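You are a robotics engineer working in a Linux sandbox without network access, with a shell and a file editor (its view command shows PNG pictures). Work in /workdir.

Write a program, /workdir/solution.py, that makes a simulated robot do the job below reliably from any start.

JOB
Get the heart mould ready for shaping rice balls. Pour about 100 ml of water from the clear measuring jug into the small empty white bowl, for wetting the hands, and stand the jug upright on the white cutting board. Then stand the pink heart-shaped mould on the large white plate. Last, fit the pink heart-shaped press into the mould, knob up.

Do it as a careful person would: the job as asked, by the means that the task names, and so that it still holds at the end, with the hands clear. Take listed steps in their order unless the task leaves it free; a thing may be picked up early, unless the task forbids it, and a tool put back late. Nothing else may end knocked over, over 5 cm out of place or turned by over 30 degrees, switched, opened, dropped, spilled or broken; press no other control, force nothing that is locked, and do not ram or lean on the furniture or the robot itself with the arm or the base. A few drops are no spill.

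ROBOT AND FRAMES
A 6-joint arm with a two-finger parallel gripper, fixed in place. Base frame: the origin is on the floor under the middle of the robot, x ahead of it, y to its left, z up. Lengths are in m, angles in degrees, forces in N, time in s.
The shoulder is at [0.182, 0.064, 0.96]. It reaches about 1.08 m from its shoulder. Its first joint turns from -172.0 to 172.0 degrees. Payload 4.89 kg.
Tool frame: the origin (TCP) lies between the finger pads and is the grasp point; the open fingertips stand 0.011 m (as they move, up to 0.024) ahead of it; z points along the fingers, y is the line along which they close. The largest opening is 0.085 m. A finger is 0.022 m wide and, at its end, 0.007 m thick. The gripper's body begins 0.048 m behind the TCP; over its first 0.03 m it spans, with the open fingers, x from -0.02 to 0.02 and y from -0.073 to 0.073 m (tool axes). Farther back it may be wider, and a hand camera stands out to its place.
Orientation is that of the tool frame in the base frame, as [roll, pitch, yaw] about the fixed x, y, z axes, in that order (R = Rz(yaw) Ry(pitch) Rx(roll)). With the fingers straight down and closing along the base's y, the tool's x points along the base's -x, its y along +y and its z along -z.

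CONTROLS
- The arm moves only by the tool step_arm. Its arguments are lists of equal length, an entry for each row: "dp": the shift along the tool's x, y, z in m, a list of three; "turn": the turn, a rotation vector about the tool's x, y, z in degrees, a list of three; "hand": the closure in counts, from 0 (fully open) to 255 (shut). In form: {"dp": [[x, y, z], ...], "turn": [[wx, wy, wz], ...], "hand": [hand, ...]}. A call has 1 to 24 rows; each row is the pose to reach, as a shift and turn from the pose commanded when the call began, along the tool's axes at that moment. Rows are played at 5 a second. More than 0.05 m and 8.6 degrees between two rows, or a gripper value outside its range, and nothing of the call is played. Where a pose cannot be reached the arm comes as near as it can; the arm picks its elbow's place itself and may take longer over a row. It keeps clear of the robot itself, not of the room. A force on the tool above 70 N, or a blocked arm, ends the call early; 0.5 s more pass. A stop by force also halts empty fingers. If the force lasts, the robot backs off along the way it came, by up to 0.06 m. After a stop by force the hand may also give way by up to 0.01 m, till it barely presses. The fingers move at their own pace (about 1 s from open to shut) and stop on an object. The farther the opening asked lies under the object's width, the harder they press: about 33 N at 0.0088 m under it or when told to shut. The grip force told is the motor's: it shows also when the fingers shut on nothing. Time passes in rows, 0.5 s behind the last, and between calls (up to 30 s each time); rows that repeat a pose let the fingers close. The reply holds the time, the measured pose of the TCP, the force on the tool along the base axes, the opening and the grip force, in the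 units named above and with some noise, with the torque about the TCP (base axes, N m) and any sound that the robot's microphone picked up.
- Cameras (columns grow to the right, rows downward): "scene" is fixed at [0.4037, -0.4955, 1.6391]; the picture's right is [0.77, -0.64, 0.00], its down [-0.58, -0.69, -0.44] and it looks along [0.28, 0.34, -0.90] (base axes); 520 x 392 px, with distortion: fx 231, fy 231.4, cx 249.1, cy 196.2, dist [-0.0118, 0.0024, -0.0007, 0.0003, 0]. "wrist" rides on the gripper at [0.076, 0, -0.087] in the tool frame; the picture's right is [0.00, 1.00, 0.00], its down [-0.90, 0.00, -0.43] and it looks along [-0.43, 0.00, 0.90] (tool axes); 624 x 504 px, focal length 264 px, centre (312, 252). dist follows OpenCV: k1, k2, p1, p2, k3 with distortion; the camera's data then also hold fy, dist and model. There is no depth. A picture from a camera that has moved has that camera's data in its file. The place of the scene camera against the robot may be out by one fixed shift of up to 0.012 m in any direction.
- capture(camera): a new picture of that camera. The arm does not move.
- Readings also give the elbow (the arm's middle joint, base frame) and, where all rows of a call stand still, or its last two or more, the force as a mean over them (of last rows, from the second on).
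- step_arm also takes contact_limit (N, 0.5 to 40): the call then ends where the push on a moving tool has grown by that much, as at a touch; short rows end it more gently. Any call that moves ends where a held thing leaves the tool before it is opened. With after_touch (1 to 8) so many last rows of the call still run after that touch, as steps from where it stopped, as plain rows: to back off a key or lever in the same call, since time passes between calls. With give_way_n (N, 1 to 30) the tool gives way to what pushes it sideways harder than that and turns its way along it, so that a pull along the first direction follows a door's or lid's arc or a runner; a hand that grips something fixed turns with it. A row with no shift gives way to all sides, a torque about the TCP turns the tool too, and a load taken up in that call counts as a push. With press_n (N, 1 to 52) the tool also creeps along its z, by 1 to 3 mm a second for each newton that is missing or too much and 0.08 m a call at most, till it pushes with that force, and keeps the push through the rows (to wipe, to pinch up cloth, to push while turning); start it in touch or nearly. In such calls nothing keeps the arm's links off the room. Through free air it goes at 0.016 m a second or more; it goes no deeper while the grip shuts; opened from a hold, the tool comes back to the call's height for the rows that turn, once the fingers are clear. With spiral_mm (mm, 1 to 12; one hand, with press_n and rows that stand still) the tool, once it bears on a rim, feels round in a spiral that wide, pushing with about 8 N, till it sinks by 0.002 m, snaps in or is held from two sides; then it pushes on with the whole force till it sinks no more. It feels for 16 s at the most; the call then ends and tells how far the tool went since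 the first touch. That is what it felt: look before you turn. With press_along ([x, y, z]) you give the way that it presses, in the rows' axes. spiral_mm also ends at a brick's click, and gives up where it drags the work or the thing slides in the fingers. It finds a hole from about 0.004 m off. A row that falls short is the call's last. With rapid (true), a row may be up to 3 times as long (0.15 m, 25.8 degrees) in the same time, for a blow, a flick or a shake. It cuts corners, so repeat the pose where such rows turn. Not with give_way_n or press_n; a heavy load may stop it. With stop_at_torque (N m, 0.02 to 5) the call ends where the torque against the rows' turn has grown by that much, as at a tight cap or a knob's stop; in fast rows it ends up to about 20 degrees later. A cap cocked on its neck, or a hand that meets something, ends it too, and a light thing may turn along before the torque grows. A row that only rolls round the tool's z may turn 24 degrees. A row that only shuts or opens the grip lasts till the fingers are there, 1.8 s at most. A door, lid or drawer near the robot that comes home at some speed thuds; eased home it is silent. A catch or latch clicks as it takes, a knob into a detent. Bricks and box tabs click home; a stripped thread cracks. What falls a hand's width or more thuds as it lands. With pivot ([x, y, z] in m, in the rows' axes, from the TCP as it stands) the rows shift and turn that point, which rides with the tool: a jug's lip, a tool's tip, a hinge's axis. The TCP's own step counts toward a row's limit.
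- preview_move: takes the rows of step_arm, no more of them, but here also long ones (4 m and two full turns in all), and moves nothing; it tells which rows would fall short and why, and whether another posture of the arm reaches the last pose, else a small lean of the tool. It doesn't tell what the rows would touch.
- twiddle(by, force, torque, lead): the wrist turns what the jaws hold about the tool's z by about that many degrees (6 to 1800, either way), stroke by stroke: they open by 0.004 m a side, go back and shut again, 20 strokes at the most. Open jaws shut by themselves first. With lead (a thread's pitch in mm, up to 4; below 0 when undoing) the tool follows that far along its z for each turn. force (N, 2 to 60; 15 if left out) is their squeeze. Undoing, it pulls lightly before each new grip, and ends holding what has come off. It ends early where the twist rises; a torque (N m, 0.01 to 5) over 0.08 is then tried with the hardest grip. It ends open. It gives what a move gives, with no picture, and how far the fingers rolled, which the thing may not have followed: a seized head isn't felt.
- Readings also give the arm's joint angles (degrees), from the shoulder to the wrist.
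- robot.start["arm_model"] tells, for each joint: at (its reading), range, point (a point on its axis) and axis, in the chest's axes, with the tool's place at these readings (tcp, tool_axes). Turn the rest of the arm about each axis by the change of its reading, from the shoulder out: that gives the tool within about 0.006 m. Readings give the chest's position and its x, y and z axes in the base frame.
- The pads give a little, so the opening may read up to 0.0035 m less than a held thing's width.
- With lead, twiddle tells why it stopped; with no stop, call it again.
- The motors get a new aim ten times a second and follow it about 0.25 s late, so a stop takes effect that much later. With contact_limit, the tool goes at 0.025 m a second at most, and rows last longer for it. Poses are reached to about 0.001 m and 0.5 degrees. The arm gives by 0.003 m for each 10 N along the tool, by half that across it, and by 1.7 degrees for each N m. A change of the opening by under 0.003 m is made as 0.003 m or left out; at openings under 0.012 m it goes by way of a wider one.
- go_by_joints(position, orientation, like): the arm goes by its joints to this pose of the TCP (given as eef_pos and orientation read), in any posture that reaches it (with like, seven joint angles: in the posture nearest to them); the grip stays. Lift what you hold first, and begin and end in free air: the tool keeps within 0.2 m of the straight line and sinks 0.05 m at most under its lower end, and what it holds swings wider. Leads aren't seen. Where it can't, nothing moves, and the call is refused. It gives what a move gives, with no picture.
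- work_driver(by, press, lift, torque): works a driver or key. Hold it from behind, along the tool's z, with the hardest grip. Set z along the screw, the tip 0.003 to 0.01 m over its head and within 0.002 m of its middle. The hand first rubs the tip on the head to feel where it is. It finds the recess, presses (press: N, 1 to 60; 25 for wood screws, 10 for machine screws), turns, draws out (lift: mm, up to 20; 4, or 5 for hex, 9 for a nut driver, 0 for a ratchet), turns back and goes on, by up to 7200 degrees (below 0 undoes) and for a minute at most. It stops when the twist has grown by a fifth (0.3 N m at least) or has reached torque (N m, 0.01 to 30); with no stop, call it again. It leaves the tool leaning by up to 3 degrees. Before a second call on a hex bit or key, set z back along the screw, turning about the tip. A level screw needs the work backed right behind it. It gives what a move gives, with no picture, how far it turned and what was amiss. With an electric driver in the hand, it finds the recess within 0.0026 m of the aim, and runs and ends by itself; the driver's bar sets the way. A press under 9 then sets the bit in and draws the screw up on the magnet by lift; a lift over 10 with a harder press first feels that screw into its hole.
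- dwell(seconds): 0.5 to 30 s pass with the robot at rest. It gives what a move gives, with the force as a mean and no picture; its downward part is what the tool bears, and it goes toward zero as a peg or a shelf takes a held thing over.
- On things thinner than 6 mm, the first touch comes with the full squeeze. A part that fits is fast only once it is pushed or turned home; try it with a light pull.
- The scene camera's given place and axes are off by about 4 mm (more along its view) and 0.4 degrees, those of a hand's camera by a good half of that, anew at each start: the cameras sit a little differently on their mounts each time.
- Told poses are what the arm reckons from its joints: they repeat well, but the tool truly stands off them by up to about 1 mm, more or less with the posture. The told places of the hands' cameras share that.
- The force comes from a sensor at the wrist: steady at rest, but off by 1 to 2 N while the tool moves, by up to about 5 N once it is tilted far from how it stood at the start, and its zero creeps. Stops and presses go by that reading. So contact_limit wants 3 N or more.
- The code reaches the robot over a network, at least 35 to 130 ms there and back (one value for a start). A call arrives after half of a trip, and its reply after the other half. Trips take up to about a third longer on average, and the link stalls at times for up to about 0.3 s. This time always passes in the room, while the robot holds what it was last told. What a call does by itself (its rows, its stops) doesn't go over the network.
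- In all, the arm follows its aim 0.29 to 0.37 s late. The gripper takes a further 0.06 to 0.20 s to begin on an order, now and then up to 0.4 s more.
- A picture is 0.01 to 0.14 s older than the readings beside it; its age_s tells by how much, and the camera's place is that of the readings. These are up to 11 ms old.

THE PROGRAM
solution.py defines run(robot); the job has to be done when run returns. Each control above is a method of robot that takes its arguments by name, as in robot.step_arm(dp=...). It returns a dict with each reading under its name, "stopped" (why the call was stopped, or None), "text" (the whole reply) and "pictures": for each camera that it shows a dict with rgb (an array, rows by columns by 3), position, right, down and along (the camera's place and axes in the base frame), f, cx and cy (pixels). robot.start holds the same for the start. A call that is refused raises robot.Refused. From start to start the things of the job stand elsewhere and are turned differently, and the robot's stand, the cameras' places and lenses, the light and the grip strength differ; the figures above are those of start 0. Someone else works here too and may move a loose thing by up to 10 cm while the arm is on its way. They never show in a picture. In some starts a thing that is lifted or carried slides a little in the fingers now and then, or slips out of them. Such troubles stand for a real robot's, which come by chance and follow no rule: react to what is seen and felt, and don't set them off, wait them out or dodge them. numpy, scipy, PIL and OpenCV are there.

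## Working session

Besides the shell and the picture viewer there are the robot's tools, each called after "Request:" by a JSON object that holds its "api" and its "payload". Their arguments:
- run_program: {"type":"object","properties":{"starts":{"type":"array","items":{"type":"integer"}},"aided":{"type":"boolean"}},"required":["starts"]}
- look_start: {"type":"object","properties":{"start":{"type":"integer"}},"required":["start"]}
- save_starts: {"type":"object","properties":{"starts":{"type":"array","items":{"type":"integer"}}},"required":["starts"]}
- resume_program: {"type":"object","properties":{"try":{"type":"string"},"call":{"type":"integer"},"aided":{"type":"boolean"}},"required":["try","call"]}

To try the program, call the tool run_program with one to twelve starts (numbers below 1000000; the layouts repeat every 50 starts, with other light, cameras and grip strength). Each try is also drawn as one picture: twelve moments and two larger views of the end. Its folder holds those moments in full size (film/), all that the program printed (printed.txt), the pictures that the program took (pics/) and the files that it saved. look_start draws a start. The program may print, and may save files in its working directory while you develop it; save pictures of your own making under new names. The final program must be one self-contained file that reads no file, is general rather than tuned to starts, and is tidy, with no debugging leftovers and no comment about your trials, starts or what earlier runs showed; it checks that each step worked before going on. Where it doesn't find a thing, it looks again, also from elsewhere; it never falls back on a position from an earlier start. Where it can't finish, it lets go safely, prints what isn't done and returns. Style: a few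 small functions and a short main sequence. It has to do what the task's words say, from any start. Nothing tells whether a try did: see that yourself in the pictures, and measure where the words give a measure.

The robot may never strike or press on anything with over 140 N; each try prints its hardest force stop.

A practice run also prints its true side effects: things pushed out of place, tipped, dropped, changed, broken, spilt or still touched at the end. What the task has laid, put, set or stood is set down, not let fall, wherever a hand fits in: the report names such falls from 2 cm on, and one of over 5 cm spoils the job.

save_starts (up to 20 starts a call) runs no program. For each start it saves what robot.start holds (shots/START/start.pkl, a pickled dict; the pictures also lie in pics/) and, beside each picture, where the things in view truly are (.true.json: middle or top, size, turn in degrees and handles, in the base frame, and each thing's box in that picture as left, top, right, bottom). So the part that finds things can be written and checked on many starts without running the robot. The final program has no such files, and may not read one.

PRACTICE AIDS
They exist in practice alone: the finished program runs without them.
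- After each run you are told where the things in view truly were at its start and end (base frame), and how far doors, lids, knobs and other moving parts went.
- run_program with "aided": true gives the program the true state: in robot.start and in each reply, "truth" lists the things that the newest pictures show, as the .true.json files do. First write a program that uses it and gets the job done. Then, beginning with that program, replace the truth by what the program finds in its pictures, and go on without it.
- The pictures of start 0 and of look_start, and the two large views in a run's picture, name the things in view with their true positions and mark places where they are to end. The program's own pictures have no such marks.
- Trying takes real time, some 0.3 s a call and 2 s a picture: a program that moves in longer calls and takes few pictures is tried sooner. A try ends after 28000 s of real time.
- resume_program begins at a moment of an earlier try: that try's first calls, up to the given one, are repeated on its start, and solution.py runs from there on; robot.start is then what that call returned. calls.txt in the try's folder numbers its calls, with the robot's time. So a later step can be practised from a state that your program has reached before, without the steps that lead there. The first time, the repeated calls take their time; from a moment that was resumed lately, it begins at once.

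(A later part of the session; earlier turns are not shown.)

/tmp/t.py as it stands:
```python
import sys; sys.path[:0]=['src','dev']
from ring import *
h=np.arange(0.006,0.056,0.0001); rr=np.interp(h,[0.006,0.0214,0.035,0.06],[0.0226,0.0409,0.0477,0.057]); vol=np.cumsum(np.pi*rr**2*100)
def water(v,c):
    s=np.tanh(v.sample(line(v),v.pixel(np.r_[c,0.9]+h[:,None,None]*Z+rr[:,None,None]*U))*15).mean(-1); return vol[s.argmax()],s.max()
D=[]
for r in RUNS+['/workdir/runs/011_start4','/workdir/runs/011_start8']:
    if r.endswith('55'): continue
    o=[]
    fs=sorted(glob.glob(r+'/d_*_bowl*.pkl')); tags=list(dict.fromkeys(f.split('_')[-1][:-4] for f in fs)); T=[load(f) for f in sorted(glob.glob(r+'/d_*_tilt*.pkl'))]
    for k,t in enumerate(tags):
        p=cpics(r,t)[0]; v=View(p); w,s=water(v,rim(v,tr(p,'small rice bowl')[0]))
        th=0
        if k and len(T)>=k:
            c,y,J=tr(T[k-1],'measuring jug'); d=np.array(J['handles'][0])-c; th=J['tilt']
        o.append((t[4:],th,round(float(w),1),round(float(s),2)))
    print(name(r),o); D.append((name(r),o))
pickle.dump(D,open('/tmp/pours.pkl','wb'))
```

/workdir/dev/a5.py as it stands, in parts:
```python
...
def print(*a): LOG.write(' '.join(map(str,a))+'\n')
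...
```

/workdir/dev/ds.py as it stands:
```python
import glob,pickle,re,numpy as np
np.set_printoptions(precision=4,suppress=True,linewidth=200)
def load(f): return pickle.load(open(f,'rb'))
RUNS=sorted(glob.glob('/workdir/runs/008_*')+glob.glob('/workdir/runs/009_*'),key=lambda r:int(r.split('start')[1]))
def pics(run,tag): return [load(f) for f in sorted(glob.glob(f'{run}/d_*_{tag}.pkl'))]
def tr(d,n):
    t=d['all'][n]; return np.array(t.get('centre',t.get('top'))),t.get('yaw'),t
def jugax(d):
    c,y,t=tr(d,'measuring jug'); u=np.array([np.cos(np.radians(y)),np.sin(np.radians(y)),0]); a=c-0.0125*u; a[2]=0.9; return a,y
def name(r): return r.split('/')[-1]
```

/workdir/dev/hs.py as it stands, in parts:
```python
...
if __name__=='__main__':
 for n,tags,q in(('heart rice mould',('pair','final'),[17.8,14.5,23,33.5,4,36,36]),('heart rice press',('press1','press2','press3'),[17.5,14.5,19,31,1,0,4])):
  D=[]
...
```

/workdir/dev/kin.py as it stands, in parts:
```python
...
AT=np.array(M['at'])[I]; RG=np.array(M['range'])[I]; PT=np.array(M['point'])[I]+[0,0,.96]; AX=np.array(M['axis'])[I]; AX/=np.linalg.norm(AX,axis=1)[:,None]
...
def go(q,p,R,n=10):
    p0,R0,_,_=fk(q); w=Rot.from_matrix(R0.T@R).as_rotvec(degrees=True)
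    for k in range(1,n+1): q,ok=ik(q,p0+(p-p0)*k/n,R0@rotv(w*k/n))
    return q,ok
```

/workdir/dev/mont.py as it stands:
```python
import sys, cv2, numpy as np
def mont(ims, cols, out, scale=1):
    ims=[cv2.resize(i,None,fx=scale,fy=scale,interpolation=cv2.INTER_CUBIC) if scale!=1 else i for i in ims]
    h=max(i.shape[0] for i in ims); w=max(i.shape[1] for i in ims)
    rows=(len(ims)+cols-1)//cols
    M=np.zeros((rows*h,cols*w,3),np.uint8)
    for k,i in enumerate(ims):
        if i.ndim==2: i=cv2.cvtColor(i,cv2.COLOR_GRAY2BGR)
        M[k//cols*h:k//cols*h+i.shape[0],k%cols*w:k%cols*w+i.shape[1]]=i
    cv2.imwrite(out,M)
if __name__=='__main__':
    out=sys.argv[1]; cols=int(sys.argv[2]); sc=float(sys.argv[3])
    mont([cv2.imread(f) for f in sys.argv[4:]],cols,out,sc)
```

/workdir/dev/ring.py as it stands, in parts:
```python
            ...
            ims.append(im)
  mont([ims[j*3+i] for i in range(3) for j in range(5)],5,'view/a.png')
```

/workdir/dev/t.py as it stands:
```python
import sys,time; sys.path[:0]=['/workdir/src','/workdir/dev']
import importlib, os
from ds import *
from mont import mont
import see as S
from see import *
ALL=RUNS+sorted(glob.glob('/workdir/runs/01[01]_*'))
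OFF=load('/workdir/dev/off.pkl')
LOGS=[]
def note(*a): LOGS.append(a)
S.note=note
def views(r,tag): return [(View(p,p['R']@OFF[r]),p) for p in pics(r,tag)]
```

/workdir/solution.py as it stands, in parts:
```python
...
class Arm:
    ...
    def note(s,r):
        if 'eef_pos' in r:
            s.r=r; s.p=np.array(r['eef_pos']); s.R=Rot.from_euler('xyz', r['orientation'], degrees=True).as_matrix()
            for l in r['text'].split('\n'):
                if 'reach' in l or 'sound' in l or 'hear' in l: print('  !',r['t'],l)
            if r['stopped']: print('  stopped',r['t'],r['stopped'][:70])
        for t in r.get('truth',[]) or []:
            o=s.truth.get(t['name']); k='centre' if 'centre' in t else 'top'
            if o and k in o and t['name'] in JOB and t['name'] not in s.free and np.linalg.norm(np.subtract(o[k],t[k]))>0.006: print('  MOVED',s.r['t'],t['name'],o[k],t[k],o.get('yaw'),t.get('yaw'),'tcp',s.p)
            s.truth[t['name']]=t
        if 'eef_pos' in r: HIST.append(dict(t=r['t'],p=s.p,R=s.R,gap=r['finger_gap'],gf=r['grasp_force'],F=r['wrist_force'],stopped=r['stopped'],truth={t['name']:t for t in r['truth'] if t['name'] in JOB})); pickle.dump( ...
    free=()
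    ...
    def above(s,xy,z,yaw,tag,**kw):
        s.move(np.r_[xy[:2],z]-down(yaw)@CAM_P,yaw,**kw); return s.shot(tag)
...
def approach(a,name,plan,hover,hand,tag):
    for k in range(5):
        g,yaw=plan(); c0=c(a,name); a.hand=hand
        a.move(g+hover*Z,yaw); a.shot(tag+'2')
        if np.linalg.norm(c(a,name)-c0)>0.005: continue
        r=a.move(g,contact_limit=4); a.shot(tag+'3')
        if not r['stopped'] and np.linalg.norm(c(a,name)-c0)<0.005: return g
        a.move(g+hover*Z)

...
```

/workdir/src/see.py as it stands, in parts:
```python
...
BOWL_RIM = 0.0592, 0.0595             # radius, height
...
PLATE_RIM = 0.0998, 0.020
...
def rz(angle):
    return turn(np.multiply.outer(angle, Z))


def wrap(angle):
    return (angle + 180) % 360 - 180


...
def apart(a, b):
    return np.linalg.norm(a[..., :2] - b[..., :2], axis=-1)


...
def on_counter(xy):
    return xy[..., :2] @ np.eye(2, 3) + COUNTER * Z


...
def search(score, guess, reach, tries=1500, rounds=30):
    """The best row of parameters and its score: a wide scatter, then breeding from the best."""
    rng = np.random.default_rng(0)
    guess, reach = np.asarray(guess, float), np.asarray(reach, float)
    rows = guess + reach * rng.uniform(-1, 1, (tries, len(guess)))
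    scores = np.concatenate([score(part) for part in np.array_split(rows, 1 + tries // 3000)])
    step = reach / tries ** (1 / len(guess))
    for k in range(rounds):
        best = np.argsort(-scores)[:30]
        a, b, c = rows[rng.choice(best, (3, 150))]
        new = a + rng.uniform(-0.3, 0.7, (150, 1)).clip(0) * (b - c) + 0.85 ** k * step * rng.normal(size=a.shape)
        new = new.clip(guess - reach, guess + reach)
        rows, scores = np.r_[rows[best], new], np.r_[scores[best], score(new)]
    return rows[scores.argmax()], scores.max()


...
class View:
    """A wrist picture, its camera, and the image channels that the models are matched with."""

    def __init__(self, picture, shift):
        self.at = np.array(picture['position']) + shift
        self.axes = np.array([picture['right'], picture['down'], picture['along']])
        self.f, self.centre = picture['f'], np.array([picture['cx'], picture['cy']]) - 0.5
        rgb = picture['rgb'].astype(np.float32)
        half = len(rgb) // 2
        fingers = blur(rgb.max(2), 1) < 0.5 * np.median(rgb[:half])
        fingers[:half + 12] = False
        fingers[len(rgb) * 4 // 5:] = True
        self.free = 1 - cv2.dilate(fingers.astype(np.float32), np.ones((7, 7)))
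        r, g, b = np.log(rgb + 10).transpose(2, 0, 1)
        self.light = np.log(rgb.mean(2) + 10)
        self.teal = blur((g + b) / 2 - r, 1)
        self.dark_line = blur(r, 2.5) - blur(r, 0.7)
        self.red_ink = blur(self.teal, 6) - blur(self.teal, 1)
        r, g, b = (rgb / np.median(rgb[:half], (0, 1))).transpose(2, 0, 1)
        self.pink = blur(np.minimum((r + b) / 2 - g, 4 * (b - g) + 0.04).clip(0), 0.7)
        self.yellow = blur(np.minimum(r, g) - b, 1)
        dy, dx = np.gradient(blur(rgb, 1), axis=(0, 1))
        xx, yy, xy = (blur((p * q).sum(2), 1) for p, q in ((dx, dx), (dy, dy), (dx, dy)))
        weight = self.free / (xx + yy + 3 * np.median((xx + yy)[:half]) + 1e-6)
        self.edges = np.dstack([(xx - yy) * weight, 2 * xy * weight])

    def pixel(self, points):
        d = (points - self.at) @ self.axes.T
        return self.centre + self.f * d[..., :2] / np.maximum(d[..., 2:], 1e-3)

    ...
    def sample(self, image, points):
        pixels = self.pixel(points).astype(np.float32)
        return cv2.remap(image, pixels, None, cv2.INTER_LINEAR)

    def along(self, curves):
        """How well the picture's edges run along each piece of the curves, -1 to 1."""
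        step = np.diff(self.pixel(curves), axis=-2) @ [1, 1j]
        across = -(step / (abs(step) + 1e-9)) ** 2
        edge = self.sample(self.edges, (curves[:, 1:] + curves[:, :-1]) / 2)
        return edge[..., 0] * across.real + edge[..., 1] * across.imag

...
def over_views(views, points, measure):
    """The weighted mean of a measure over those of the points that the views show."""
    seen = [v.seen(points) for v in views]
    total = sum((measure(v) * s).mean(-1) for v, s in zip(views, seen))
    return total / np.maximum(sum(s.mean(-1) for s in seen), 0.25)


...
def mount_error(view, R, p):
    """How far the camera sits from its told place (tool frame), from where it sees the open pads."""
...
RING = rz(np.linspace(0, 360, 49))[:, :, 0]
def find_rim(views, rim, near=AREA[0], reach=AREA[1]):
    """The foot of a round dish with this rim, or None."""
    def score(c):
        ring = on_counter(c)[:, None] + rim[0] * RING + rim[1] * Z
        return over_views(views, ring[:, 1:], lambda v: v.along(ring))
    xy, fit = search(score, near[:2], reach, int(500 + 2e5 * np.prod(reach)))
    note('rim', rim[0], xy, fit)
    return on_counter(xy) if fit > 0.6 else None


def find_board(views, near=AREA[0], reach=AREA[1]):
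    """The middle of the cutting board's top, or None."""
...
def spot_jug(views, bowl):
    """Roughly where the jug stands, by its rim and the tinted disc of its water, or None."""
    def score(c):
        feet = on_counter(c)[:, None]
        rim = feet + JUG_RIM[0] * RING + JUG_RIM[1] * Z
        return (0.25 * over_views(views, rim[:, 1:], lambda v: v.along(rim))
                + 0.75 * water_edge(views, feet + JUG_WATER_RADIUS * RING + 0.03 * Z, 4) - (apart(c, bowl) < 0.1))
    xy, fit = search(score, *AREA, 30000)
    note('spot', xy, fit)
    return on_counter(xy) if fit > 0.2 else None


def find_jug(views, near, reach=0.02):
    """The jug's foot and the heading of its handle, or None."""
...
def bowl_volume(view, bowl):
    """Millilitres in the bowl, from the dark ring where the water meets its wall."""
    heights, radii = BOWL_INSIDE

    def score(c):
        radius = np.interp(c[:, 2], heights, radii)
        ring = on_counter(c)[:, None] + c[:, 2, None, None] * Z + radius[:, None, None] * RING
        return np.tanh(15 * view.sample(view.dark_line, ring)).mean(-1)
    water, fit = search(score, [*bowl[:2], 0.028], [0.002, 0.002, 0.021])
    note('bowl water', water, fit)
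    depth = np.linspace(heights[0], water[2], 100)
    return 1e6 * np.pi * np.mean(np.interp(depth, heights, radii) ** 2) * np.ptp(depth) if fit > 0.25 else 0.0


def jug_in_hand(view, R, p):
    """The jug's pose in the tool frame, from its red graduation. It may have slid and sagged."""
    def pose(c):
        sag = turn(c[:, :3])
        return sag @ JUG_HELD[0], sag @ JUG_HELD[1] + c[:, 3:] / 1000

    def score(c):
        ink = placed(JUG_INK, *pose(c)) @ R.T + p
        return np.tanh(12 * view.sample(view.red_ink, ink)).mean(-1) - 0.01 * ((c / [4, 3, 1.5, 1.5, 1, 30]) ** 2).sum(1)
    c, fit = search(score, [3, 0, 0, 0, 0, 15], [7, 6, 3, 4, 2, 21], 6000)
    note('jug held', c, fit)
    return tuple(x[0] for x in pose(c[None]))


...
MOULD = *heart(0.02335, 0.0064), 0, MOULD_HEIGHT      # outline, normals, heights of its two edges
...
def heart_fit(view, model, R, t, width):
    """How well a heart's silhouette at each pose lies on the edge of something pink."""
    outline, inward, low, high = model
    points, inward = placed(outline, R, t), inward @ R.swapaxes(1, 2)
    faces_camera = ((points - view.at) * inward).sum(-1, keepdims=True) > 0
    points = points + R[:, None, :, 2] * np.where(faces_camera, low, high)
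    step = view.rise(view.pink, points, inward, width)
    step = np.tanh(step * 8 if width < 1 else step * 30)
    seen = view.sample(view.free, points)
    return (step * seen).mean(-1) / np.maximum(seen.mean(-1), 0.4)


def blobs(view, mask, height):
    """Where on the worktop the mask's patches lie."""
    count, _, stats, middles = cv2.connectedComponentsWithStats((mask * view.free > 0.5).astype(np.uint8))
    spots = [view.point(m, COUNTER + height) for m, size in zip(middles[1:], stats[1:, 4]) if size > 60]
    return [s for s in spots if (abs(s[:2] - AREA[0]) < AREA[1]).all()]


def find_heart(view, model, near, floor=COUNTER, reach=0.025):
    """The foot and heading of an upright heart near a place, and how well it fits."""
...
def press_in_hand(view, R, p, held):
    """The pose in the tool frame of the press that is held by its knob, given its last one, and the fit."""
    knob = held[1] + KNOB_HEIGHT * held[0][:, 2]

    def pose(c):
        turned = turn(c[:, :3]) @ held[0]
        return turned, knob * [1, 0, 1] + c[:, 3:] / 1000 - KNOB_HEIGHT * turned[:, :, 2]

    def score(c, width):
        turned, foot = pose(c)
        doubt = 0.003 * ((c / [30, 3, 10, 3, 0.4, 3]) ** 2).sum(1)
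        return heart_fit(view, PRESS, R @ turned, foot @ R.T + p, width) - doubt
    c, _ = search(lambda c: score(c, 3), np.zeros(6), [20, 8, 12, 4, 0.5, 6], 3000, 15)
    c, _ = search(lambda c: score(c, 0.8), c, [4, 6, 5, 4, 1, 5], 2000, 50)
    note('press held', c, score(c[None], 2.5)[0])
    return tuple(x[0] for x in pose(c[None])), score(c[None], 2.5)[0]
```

```bash
cd /workdir && cat > /tmp/t8.py <<'E'
import sys; sys.path[:0]=['dev']
from t import *
E=[]
for r in RUNS:
    s=int(r.split('start')[1])
    if s>29: continue
    d=load(f'shots/{s}/start.pkl'); R=Rotation.from_euler('xyz',d['orientation'],degrees=True).as_matrix()
    E.append((mount_error(View(d['pictures']['wrist'],0),R,np.array(d['eef_pos']))-OFF[r])*1e3)
print('start calib',np.abs(E).max(0),np.mean(E,0)); print(d['arm_model']['range'])
print({k:v for k,v in pics(RUNS[0],'survey')[-1]['all'].items() if 'bowl' in k or 'tri' in k})
for r in RUNS[:5]:
    VV=views(r,'survey'); V=[v for v,p in VV]+[views(r,'mould1')[0][0],views(r,'press1')[0][0]]; c=tr(VV[-1][1],'board')[0]+[0,0.47,0]
    def score(c):
        ring=on_counter(c)[:,None]+c[:,2,None,None]*RING+c[:,3,None,None]*Z
        return over_views(V,ring[:,1:],lambda v:v.along(ring))
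    print(search(score,[*c[:2],0.105,0.11],[0.05,0.05,0.025,0.03],20000), [b[:2].round(2) for b in blobs(V[0],V[0].yellow>0.12,0.02)])
for r in RUNS:
    V=[v for v,p in views(r,'survey')]; LOGS.clear(); find_board(V); spot_jug(V,find_rim(V,BOWL_RIM)); find_rim(V,PLATE_RIM); p=pics(r,'survey')[-1]; L=list(LOGS)
    find_board([views(r,'board')[0][0]],tr(p,'board')[0],[0.1,0.1])
    print(name(r),'board',round(apart(L[0][1],tr(p,'board')[0]),3),round(L[0][2],2),'bowl',round(L[1][3],2),'plate',round(L[3][3],2),'jug',round(apart(L[2][1],jugax(p)[0]),3),round(L[2][2],2),'board held',round(apart(LOGS[-1][1],tr(p,'board')[0]),3),round(LOGS[-1][2],2))
E
cat > /tmp/v.py <<'E'
import sys; sys.path[:0]=['dev']
from t import *
ims=[]
for r in RUNS:
    for v,p in views(r,'final'):
        c,y,T=tr(p,'heart rice press'); m=tr(p,'heart rice mould')[0]
        if apart(c,m)>0.05: continue
        o=(v.pixel(m)-80).astype(int).clip(0); im=cv2.resize(p['rgb'][o[1]:o[1]+160,o[0]:o[0]+160,::-1],None,fx=2,fy=2,interpolation=cv2.INTER_CUBIC)
        cv2.putText(im,f"{name(r)} {T['tilt']} {c[2]}",(2,12),0,0.45,(255,0,0)); ims.append(im)
mont(ims,5,'view/a.png')
E
export OMP_NUM_THREADS=1; python /tmp/v.py & python /tmp/t8.py; wait
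```

```text
start calib [0.3763 0.4753 0.3549] [-0.0303  0.0051  0.0428]
[[-170.0, 170.0], [-95.0, 112.0], [0.0, 0.0], [2.0, 164.0], [-66.0, 273.0], [-170.0, 170.0], [-175.0, 175.0]]
{'small rice bowl': {'name': 'small rice bowl', 'centre': [0.483, -0.138, 0.93], 'size': [0.118, 0.115, 0.061], 'yaw': -96.0, 'tilt': 0, 'foot_top_z': [0.9, 0.961]}}
(array([0.7559, 0.4931, 0.1044, 0.1149]), np.float64(0.6175727135802489)) [array([0.67, 0.31]), array([0.84, 0.31])]
(array([0.7715, 0.5535, 0.1083, 0.1048]), np.float64(0.49969015948762824)) [array([0.67, 0.36]), array([0.84, 0.36])]
(array([0.7633, 0.5475, 0.1056, 0.1091]), np.float64(0.51326301694165)) [array([0.67, 0.36]), array([0.84, 0.36])]
(array([0.7644, 0.5492, 0.1078, 0.1102]), np.float64(0.5293844070627028)) [array([0.67, 0.36]), array([0.84, 0.36])]
(array([0.7651, 0.5482, 0.1078, 0.1081]), np.float64(0.6471108188218752)) [array([0.67, 0.36]), array([0.83, 0.36])]
008_start2 board 0.003 1.0 bowl 0.97 plate 0.98 jug 0.002 0.46 board held 0.002 0.98
008_start3 board 0.002 1.0 bowl 0.91 plate 0.97 jug 0.004 0.54 board held 0.001 0.95
009_start4 board 0.005 1.0 bowl 0.96 plate 0.95 jug 0.004 0.6 board held 0.003 0.88
008_start5 board 0.002 1.0 bowl 0.93 plate 0.97 jug 0.003 0.5 board held 0.001 1.0
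009_start6 board 0.005 1.0 bowl 0.92 plate 0.98 jug 0.002 0.56 board held 0.001 0.92
008_start7 board 0.007 0.99 bowl 0.97 plate 0.98 jug 0.006 0.56 board held 0.003 0.99
009_start8 board 0.004 1.0 bowl 0.94 plate 0.91 jug 0.002 0.48 board held 0.004 0.87
009_start9 board 0.004 0.91 bowl 0.68 plate 0.9 jug 0.005 0.43 board held 0.104 0.57
009_start10 board 0.006 1.0 bowl 0.93 plate 0.9 jug 0.001 0.6 board held 0.001 1.0
009_start11 board 0.002 1.0 bowl 0.96 plate 0.96 jug 0.003 0.61 board held 0.002 0.99
009_start13 board 0.005 1.0 bowl 0.96 plate 0.98 jug 0.004 0.49 board held 0.002 0.88
009_start14 board 0.003 1.0 bowl 0.96 plate 0.96 jug 0.004 0.47 board held 0.004 0.93
009_start18 board 0.001 1.0 bowl 0.96 plate 0.91 jug 0.003 0.48 board held 0.002 0.98
009_start24 board 0.005 0.99 bowl 0.94 plate 0.94 jug 0.0 0.37 board held 0.004 0.83
009_start55 board 0.003 1.0 bowl 0.95 plate 0.98 jug 0.002 0.63 board held 0.001 1.0
009_start57 board 0.007 1.0 bowl 0.94 plate 0.97 jug 0.004 0.45 board held 0.002 0.89
```

View /workdir/view/a.png

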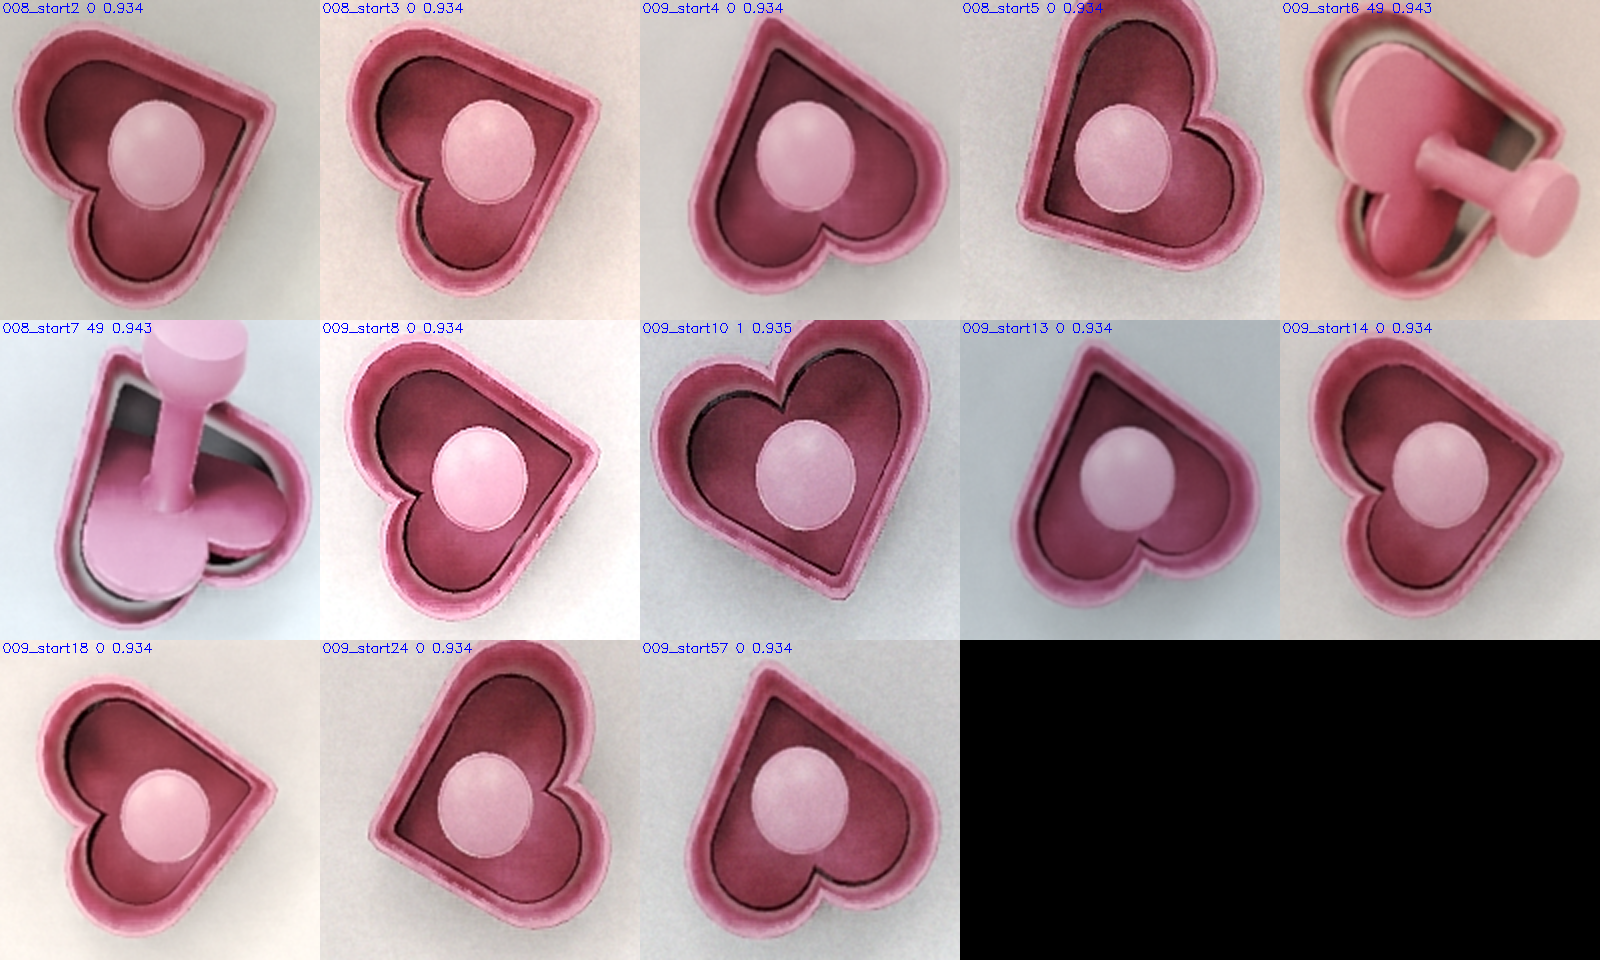

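```bash
cd /workdir && cat > /tmp/t9.py <<'E'
import sys; sys.path[:0]=['dev']
from t import *
import kin
for r in('009_start55','009_start9','011_start57'):
    H=load('runs/'+r+'/hist.pkl')
    for i,h in enumerate(H):
        if h['stopped'] and 'left' in h['stopped']:
            for k in H[i-1:i+3]: print(r,k['t'],k['p'],k['gap'],k['gf'],k['F'],[(t.get('centre'),t.get('tilt')) for n,t in k['truth'].items() if ('jug' if '55' in r else 'press') in n])
for z in(0.93,0.97,1.02,1.05,1.11,1.2,1.3,1.35):
    q=kin.AT.copy(); q,ok=kin.go(q,np.array([0.6,0,z]),kin.DOWN); x=0.6
    while ok and (q>kin.RG[:,0]+1).all() and (q<kin.RG[:,1]-1).all() and q[2]>8: x+=0.004; q,ok=kin.go(q,np.array([x,0,z]),kin.DOWN,1)
    print(z,round(x-0.06,3),end='; ')
print()
for r in RUNS:
    o=name(r)
    for tag in('pair','final'):
      for v,p in views(r,tag):
        m=tr(p,'heart rice mould')[0]; foot,h,fit=find_heart(v,MOULD,m,0.906); pts=(MOULD[0]*0.55@rz(h).T+foot+0.005*Z)[None]
        def score(c):
            ring=(foot+np.c_[c,0.051+0*c[:,0]])[:,None]+0.0122*RING
            return v.along(ring).mean(-1)+0.3*np.tanh(15*v.sample(v.pink,ring*0.6+0.4*ring.mean(1,keepdims=True))).mean(-1)
        k,kf=search(score,[0,0],[0.055,0.055],4000); c=tr(p,'heart rice press')[0]
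        o+=f' | {tag} {fit:.2f} floor {np.median(v.sample(v.pink,pts)):.3f}'+(f' knob {(k*1e3).round(1)} {kf:.2f} c {((c-foot)*1e3).round()}' if tag=='final' else '')
    for tag in('jugset','mould1'):
        v,p=views(r,tag)[0]; a,y=jugax(p); v.at=v.at-0.011*Z; find_jug([v],a); L=LOGS[-1]; o+=f' | {tag} {apart(L[1],a)*1e3:.0f} {wrap(L[1][2]-y):.0f} {L[2]:.2f}'
    print(o)
E
python /tmp/t9.py | sed 's/  */ /g'
```

```text
009_start55 17.4 [ 0.3926 -0.3145 1.0049] 0.0508 24.0 [-0.3, 1.5, 3.2] [([0.408, -0.254, 0.973], 2)]
009_start55 19.3 [ 0.3924 -0.3141 1.0674] 0.0264 1.6 [0.1, 1.1, -0.4] [([0.406, -0.26, 0.973], 2)]
009_start55 22.2 [ 0.4545 -0.0804 1.1039] 0.0 18.1 [-0.8, -0.1, -0.4] [([0.406, -0.259, 0.972], 0)]
009_start55 24.8 [ 0.2627 -0.1199 1.0934] 0.0 17.6 [-0.1, 0.0, 0.0] [([0.406, -0.259, 0.972], 0)]
009_start9 126.0 [0.5561 0.5002 1.0456] 0.0262 22.5 [-0.1, -0.2, -0.4] [([0.556, 0.501, 1.014], 3)]
009_start9 128.4 [0.5564 0.5002 1.0459] 0.0 12.3 [-0.1, 0.1, -0.2] [([0.647, 0.373, 0.937], 24)]
009_start9 133.6 [ 0.6052 -0.086 1.0461] 0.0 12.2 [-0.3, 0.6, 0.3] [([0.642, 0.371, 0.928], 0)]
009_start9 137.4 [ 0.811 -0.3786 1.0166] 0.0 12.3 [-0.3, 0.2, -0.1] [([0.642, 0.371, 0.928], 0)]
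011_start57 32.7 [0.5769 0.2792 1.0262] 0.0264 28.8 [-0.1, -0.9, -0.7] [([0.577, 0.279, 1.003], 0)]
011_start57 35.8 [0.655 0.0848 1.0267] 0.0 23.5 [-0.1, -0.5, -0.5] [([0.596, 0.043, 0.929], 77)]
011_start57 38.0 [0.6551 0.0844 1.0267] 0.052 0.1 [0.0, -0.6, -0.6] [([0.595, 0.041, 0.917], 103)]
011_start57 39.3 [0.6549 0.0845 1.04 ] 0.052 0.0 [0.8, -0.9, -0.6] [([0.595, 0.041, 0.917], 103)]
0.93 0.9; 0.97 0.888; 1.02 0.868; 1.05 0.856; 1.11 0.828; 1.2 0.772; 1.3 0.684; 1.35 0.632; 
008_start2 | pair 1.00 floor 0.000 | final 1.00 floor 0.233 knob [-1.1 0.7] 1.26 c [ 1. 1. 28.] | jugset 3 40 0.41 | mould1 15 13 0.02
008_start3 | pair 1.00 floor 0.010 | final 1.00 floor 0.215 knob [-0.1 -0.1] 1.24 c [-1. -1. 28.] | jugset 1 38 0.33 | mould1 12 9 0.06
009_start4 | pair 1.00 floor 0.029 | final 1.00 floor 0.204 knob [ 0.7 -1.5] 1.25 c [-0. -2. 28.] | jugset 3 147 0.38 | mould1 16 -106 0.00
008_start5 | pair 1.00 floor 0.013 | final 1.00 floor 0.189 knob [1.3 0. ] 1.24 c [ 0. -0. 28.] | jugset 1 40 0.34 | mould1 7 -18 0.04
009_start6 | pair 1.00 floor 0.000 | final 0.94 floor 0.231 knob [ 29. -10.2] 0.99 c [15. -7. 37.] | jugset 3 1 0.31 | mould1 14 124 0.00
008_start7 | pair 1.00 floor 0.026 | final 0.92 floor 0.196 knob [10.4 28. ] 0.94 c [ 6. 16. 37.] | jugset 2 129 0.42 | mould1 1 -2 0.26
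009_start8 | pair 1.00 floor 0.029 | final 1.00 floor 0.227 knob [-0.6 0. ] 1.25 c [-0. -1. 28.] | jugset 4 150 0.27 | mould1 26 19 0.00
009_start9 | pair 1.00 floor 0.005 | jugset 3 80 0.22 | mould1 13 12 0.05
009_start10 | pair 1.00 floor 0.025 | final 1.00 floor 0.211 knob [0.3 0.9] 1.23 c [-0. -0. 29.] | jugset 3 32 0.33 | mould1 6 4 0.00
009_start11 | pair 1.00 floor 0.017 | final 1.00 floor 0.021 knob [-24. 7.9] 0.60 c [-118. 683. 11.] | jugset 3 0 0.34 | mould1 28 -80 0.00
009_start13 | pair 1.00 floor 0.034 | final 1.00 floor 0.240 knob [ 1.3 -1.3] 1.27 c [ 1. -3. 28.] | jugset 3 136 0.36 | mould1 5 2 0.13
009_start14 | pair 1.00 floor 0.012 | final 1.00 floor 0.231 knob [-1.1 0.6] 1.26 c [-1. -0. 28.] | jugset 2 0 0.38 | mould1 2 -4 0.01
009_start18 | pair 1.00 floor 0.002 | final 1.00 floor 0.215 knob [ 0.1 -0.6] 1.26 c [ 0. 0. 28.] | jugset 3 -1 0.35 | mould1 16 15 0.05
009_start24 | pair 1.00 floor 0.008 | final 1.00 floor 0.210 knob [1.1 0.4] 1.24 c [-0. 2. 28.] | jugset 4 132 0.29 | mould1 3 1 0.11
009_start55 | jugset 11 -69 0.00 | mould1 11 -69 0.00
009_start57 | pair 1.00 floor 0.007 | final 1.00 floor 0.228 knob [ 0.3 -0.3] 1.24 c [ 1. 0. 28.] | jugset 3 136 0.27 | mould1 1 -4 0.19
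```

```bash
cd /workdir && cat > src/main.py <<'E'
"""Get the heart mould ready: water into the bowl, jug onto the board, mould onto the plate, press into the mould.

Things are found by fitting models of their outlines to the wrist camera's pictures. Each step looks
again before it acts and checks its result. A step that goes wrong lets go safely and begins anew.
"""
import cv2
import numpy as np
from scipy.spatial.transform import Rotation

X, Y, Z = np.eye(3)
COUNTER = 0.900                                         # height of the worktop
AREA = np.array([0.63, 0.03]), np.array([0.30, 0.58])   # middle and half size of the part within reach

BOWL_RIM = 0.0592, 0.0595                               # radius, height
BOWL_INSIDE = [0.004, 0.006, 0.0214, 0.035, 0.06], [0.0, 0.0226, 0.0409, 0.0477, 0.057]   # heights, radii
MIXING_BOWL_RIM = 0.107, 0.110
PLATE_RIM, PLATE_FLOOR = (0.0998, 0.020), 0.006
BOARD = 0.190, 0.130, 0.011                             # half length, half width, height
JUG_RIM, JUG_WATER_RADIUS = (0.0578, 0.1445), 0.0497
JUG_LIP = np.array([-0.0695, 0, 0.1415])                # from the jug's foot; its handle points along +x
JUG_HELD = np.array([[0, -1, 0], [-1, 0, 0], [0, 0, -1.0]]), np.array([0, 0.0765, 0.104])   # in the tool frame
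JUG_TILTS = [0, 30, 60, 64, 67, 70, 73, 76, 80, 88]     # degrees, and the ml that stay in the jug at each
JUG_KEEPS = [1100, 650, 245, 192, 155, 122, 93, 67, 40, 5]
MOULD_HEIGHT = 0.036
KNOB_RADIUS, KNOB_HEIGHT = 0.0125, 0.047                # the height of its middle over the press's foot
WANTED_ML = 100

FIRST_JOINT = np.array([0.06, 0, 0])
TRAVEL_HEIGHT = COUNTER + 0.21                          # the fingertips clear the jug
CARRY_HEIGHT = COUNTER + 0.10
OPEN = 0.0853


class Setback(Exception):
    """A step went wrong in a way that is worth another try."""


# ---------------------------------------------------------------- geometry

def turn(vector):
    return Rotation.from_rotvec(np.asarray(vector, float), degrees=True).as_matrix()


def turn_of(matrix):
    return Rotation.from_matrix(matrix).as_rotvec(degrees=True)


def rz(angle):
    return turn(np.multiply.outer(angle, Z))


def down(yaw):
    """The tool pointing down. At yaw 0 the camera is on the robot's side."""
    return rz(yaw) * [-1, 1, -1]


def wrap(angle):
    return (angle + 180) % 360 - 180


def heading(v):
    return np.degrees(np.arctan2(v[1], v[0]))


def apart(a, b):
    return np.linalg.norm(a[..., :2] - b[..., :2], axis=-1)


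def at_height(xy, z=COUNTER):
    return xy[..., :2] @ np.eye(2, 3) + z * Z


def placed(points, R, t):
    """A model's points at one pose, or at each of many."""
    return points @ R.swapaxes(-1, -2) + t[..., None, :]


RING = rz(np.linspace(0, 360, 49))[:, :, 0]


def search(score, guess, reach, tries=1500, rounds=30):
    """The best row of parameters and its score: a wide scatter, then breeding from the best."""
    rng = np.random.default_rng(0)
    guess, reach = np.asarray(guess, float), np.asarray(reach, float)
    rows = guess + reach * rng.uniform(-1, 1, (tries, len(guess)))
    scores = np.concatenate([score(part) for part in np.array_split(rows, 1 + tries // 3000)])
    step = reach / tries ** (1 / len(guess))
    for k in range(rounds):
        best = np.argsort(-scores)[:30]
        a, b, c = rows[rng.choice(best, (3, 150))]
        new = a + rng.uniform(-0.3, 0.7, (150, 1)).clip(0) * (b - c) + 0.85 ** k * step * rng.normal(size=a.shape)
        new = new.clip(guess - reach, guess + reach)
        rows, scores = np.r_[rows[best], new], np.r_[scores[best], score(new)]
    return rows[scores.argmax()], scores.max()


# ---------------------------------------------------------------- pictures

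def blur(image, sigma):
    return cv2.GaussianBlur(image.astype(np.float32), (0, 0), sigma)


class View:
    """A wrist picture, its camera, and the image channels that the models are matched with."""

    def __init__(self, picture, shift=0):
        self.at = np.array(picture['position']) + shift
        self.axes = np.array([picture['right'], picture['down'], picture['along']])
        self.f, self.centre = picture['f'], np.array([picture['cx'], picture['cy']]) - 0.5
        rgb = picture['rgb'].astype(np.float32)
        half = len(rgb) // 2
        fingers = blur(rgb.max(2), 1) < 0.5 * np.median(rgb[:half])
        fingers[:half + 12] = False
        fingers[len(rgb) * 4 // 5:] = True
        self.free = 1 - cv2.dilate(fingers.astype(np.float32), np.ones((7, 7)))
        self.glare = (blur(rgb.min(2), 1) > 251).astype(np.float32)
        self.light = np.log(rgb.mean(2) + 10)
        r, g, b = np.log(rgb + 10).transpose(2, 0, 1)
        self.teal = blur((g + b) / 2 - r, 1)
        self.dark_line = blur(r, 2.5) - blur(r, 0.7)
        self.red_ink = blur(self.teal, 6) - blur(self.teal, 1)
        r, g, b = (rgb / np.median(rgb[:half], (0, 1))).transpose(2, 0, 1)
        self.pink = blur(np.minimum((r + b) / 2 - g, 4 * (b - g) + 0.04).clip(0), 0.7)
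        self.yellow = blur(np.minimum(r, g) - b, 1)
        dy, dx = np.gradient(blur(rgb, 1), axis=(0, 1))
        xx, yy, xy = (blur((p * q).sum(2), 1) for p, q in ((dx, dx), (dy, dy), (dx, dy)))
        weight = self.free / (xx + yy + 3 * np.median((xx + yy)[:half]) + 0.01)
        self.edges = np.dstack([(xx - yy) * weight, 2 * xy * weight])

    def pixel(self, points):
        d = (points - self.at) @ self.axes.T
        return self.centre + self.f * d[..., :2] / np.maximum(d[..., 2:], 1e-3)

    def point(self, pixel, z):
        ray = (pixel - self.centre) / self.f @ self.axes[:2] + self.axes[2]
        return self.at + ray * (z - self.at[2]) / ray[2]

    def sample(self, image, points):
        return cv2.remap(image, np.atleast_3d(self.pixel(points)).astype(np.float32), None, cv2.INTER_LINEAR)

    def along(self, curves):
        """How well the picture's edges run along each piece of the curves, from -1 to 1."""
        step = np.diff(self.pixel(curves), axis=-2) @ [1, 1j]
        across = -(step / (abs(step) + 1e-9)) ** 2
        edge = self.sample(self.edges, (curves[:, 1:] + curves[:, :-1]) / 2)
        return edge[..., 0] * across.real + edge[..., 1] * across.imag

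    def rise(self, image, points, inward, width):
        """The image's step across an outline, from `width` pixels outside it to as far inside."""
        shift = self.pixel(points + 1e-4 * inward) - self.pixel(points)
        reach = inward * 1e-4 * width / np.linalg.norm(shift, axis=-1, keepdims=True).clip(1e-3)
        return self.sample(image, points + reach) - self.sample(image, points - reach)

    def seen(self, points):
        """The weight of each point: none behind the fingers, most straight below the camera."""
        ray = self.at - points[:, :1]
        return self.sample(self.free, points) * (ray[..., 2] / np.linalg.norm(ray, axis=-1)) ** 4

    def patches(self, mask):
        """The places on the worktop of the mask's patches."""
        _, _, stats, middles = cv2.connectedComponentsWithStats((mask * self.free > 0.5).astype(np.uint8))
        spots = [self.point(m, COUNTER + 0.02) for m, size in zip(middles[1:], stats[1:, 4]) if size > 60]
        return [s for s in spots if (abs(s[:2] - AREA[0]) < AREA[1] + 0.05).all()]


def over_views(views, points, measure):
    """The weighted mean of a measure over those of the points that the views show."""
    seen = [v.seen(points) for v in views]
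    total = sum((measure(v) * s).mean(-1) for v, s in zip(views, seen))
    return total / np.maximum(sum(s.mean(-1) for s in seen), 0.25)


def curve_fit(views, curves):
    return over_views(views, curves[:, 1:], lambda v: v.along(curves))


def mount_error(view, R, p):
    """How far the camera sits from its told place (tool frame), from where it sees the open finger pads."""
    edges = [((9.4, 45, 10), (9.4, 50.4, 10), Z), ((9.4, 42.26, 10), (-10, 42.26, 10), Z),
             ((-10, 42.26, 10), (-10, 42.26, -24.8), -X), ((9.4, 45, 10), (9.4, 45, -24.8), Y),
             ((9.4, 50.4, -5), (9.4, 50.4, -24.8), -Y), ((9.4, 45, -24.8), (9.4, 50.4, -24.8), Z)]
    points = np.concatenate([np.linspace(a, b, 12)[1:-1] for a, b, _ in edges]) / 1000
    brighter = np.repeat([way for _, _, way in edges], 10, axis=0)
    points, brighter = (np.r_[left, left * [1, -1, 1]] for left in (points, brighter))
    error = np.zeros(3)
    for width, reach in ((1.5, 0.012), (0.8, 0.002)):
        image = blur(view.light, width)
        error, fit = search(lambda c: np.tanh(2 * view.rise(
            image, (points - c[:, None]) @ R.T + p, brighter @ R.T, width)).mean(-1), error, [reach] * 3, 9000)
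    note('mount', error, fit)
    return error


# ---------------------------------------------------------------- dishes and board

def find_rim(views, rim, near=AREA[0], reach=AREA[1]):
    """The foot of a round dish with this rim, or None."""
    xy, fit = search(lambda c: curve_fit(views, at_height(c, COUNTER + rim[1])[:, None] + rim[0] * RING),
                     near[:2], reach, int(3000 + 2e5 * np.prod(reach)))
    note('rim', rim[0], xy, fit)
    return at_height(xy) if fit > 0.5 else None


def find_board(views, near=AREA[0], reach=AREA[1]):
    """The middle of the cutting board's top and the heading of its length, or None."""
    s = np.linspace(-0.85, 0.85, 10)[:, None]
    inward = np.repeat([X, -X, Y, -Y], 10, axis=0)
    outline = (np.r_[s * Y, s * Y, s * X, s * X] - inward) * BOARD + BOARD[2] * Z

    def score(c, width):
        points, normals = placed(outline, rz(c[:, 2]), at_height(c)), inward @ rz(-c[:, 2])
        return over_views(views, points, lambda v: np.tanh(40 * v.rise(v.light, points, normals, width)))
    pose, _ = search(lambda c: score(c, 8), [*near[:2], 90], [*reach, 100], int(3000 + 3e5 * np.prod(reach)))
    pose, fit = search(lambda c: score(c, 2), pose, [0.015, 0.015, 6])
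    note('board', pose, fit)
    return (at_height(pose, COUNTER + BOARD[2]), pose[2]) if fit > 0.72 else None


def bowl_volume(view, bowl):
    """Millilitres in the bowl, from the dark ring where the water meets its wall; None where glare hides it."""
    heights, radii = BOWL_INSIDE

    def ring(c):
        return at_height(c, COUNTER + c[:, 2:])[:, None] + np.interp(c[:, 2], heights, radii)[:, None, None] * RING
    water, fit = search(lambda c: np.tanh(15 * view.sample(view.dark_line, ring(c))).mean(-1),
                        [*bowl[:2], 0.028], [0.002, 0.002, 0.021])
    note('bowl water', water, fit)
    if fit < 0.28:
        return None if view.sample(view.glare, ring(np.array([[*bowl[:2], 0.02]]))).mean() > 0.6 else 0.0
    depths = np.linspace(heights[0], water[2], 100)
    return 1e6 * np.pi * np.mean(np.interp(depths, heights, radii) ** 2) * np.ptp(depths)


# ---------------------------------------------------------------- jug

def jug_model():
    """The rim with its spout, the outline of the handle, and the rows of the red graduation."""
    angle = np.linspace(-180, 180, 73)
    spout = np.exp(-((180 - abs(angle)) / 21) ** 2)[:, None]
    rim = rz(angle)[:, :, 0] * (JUG_RIM[0] + 0.0115 * spout) + (JUG_RIM[1] - 0.004 * spout) * Z
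    corners = np.array([[61, 10.5, 135], [93, 10.5, 131], [93, -10.5, 131], [61, -10.5, 135]]) / 1000
    handle = np.concatenate([np.linspace(a, b, 7)[:-1] for a, b in zip(corners, corners[1:])])
    rows = [(0.1204, -68.5, 10), (0.0941, -78.5, 6), (0.0653, -78.5, 6), (0.0355, -78.5, 6)]
    ink = [rz(np.linspace(-89.5, end, n))[:, :, 0] * (0.0503 + 0.066 * z) + z * Z for z, end, n in rows]
    return rim, handle, np.concatenate(ink)


JUG_OUTLINE, JUG_HANDLE, JUG_INK = jug_model()


def spot_jug(views, bowl):
    """Roughly where the jug stands, by its rim and the tinted disc of its water, or None."""
    def score(c):
        rim = at_height(c, COUNTER + JUG_RIM[1])[:, None] + JUG_RIM[0] * RING
        water = at_height(c, COUNTER + 0.03)[:, None] + JUG_WATER_RADIUS * RING
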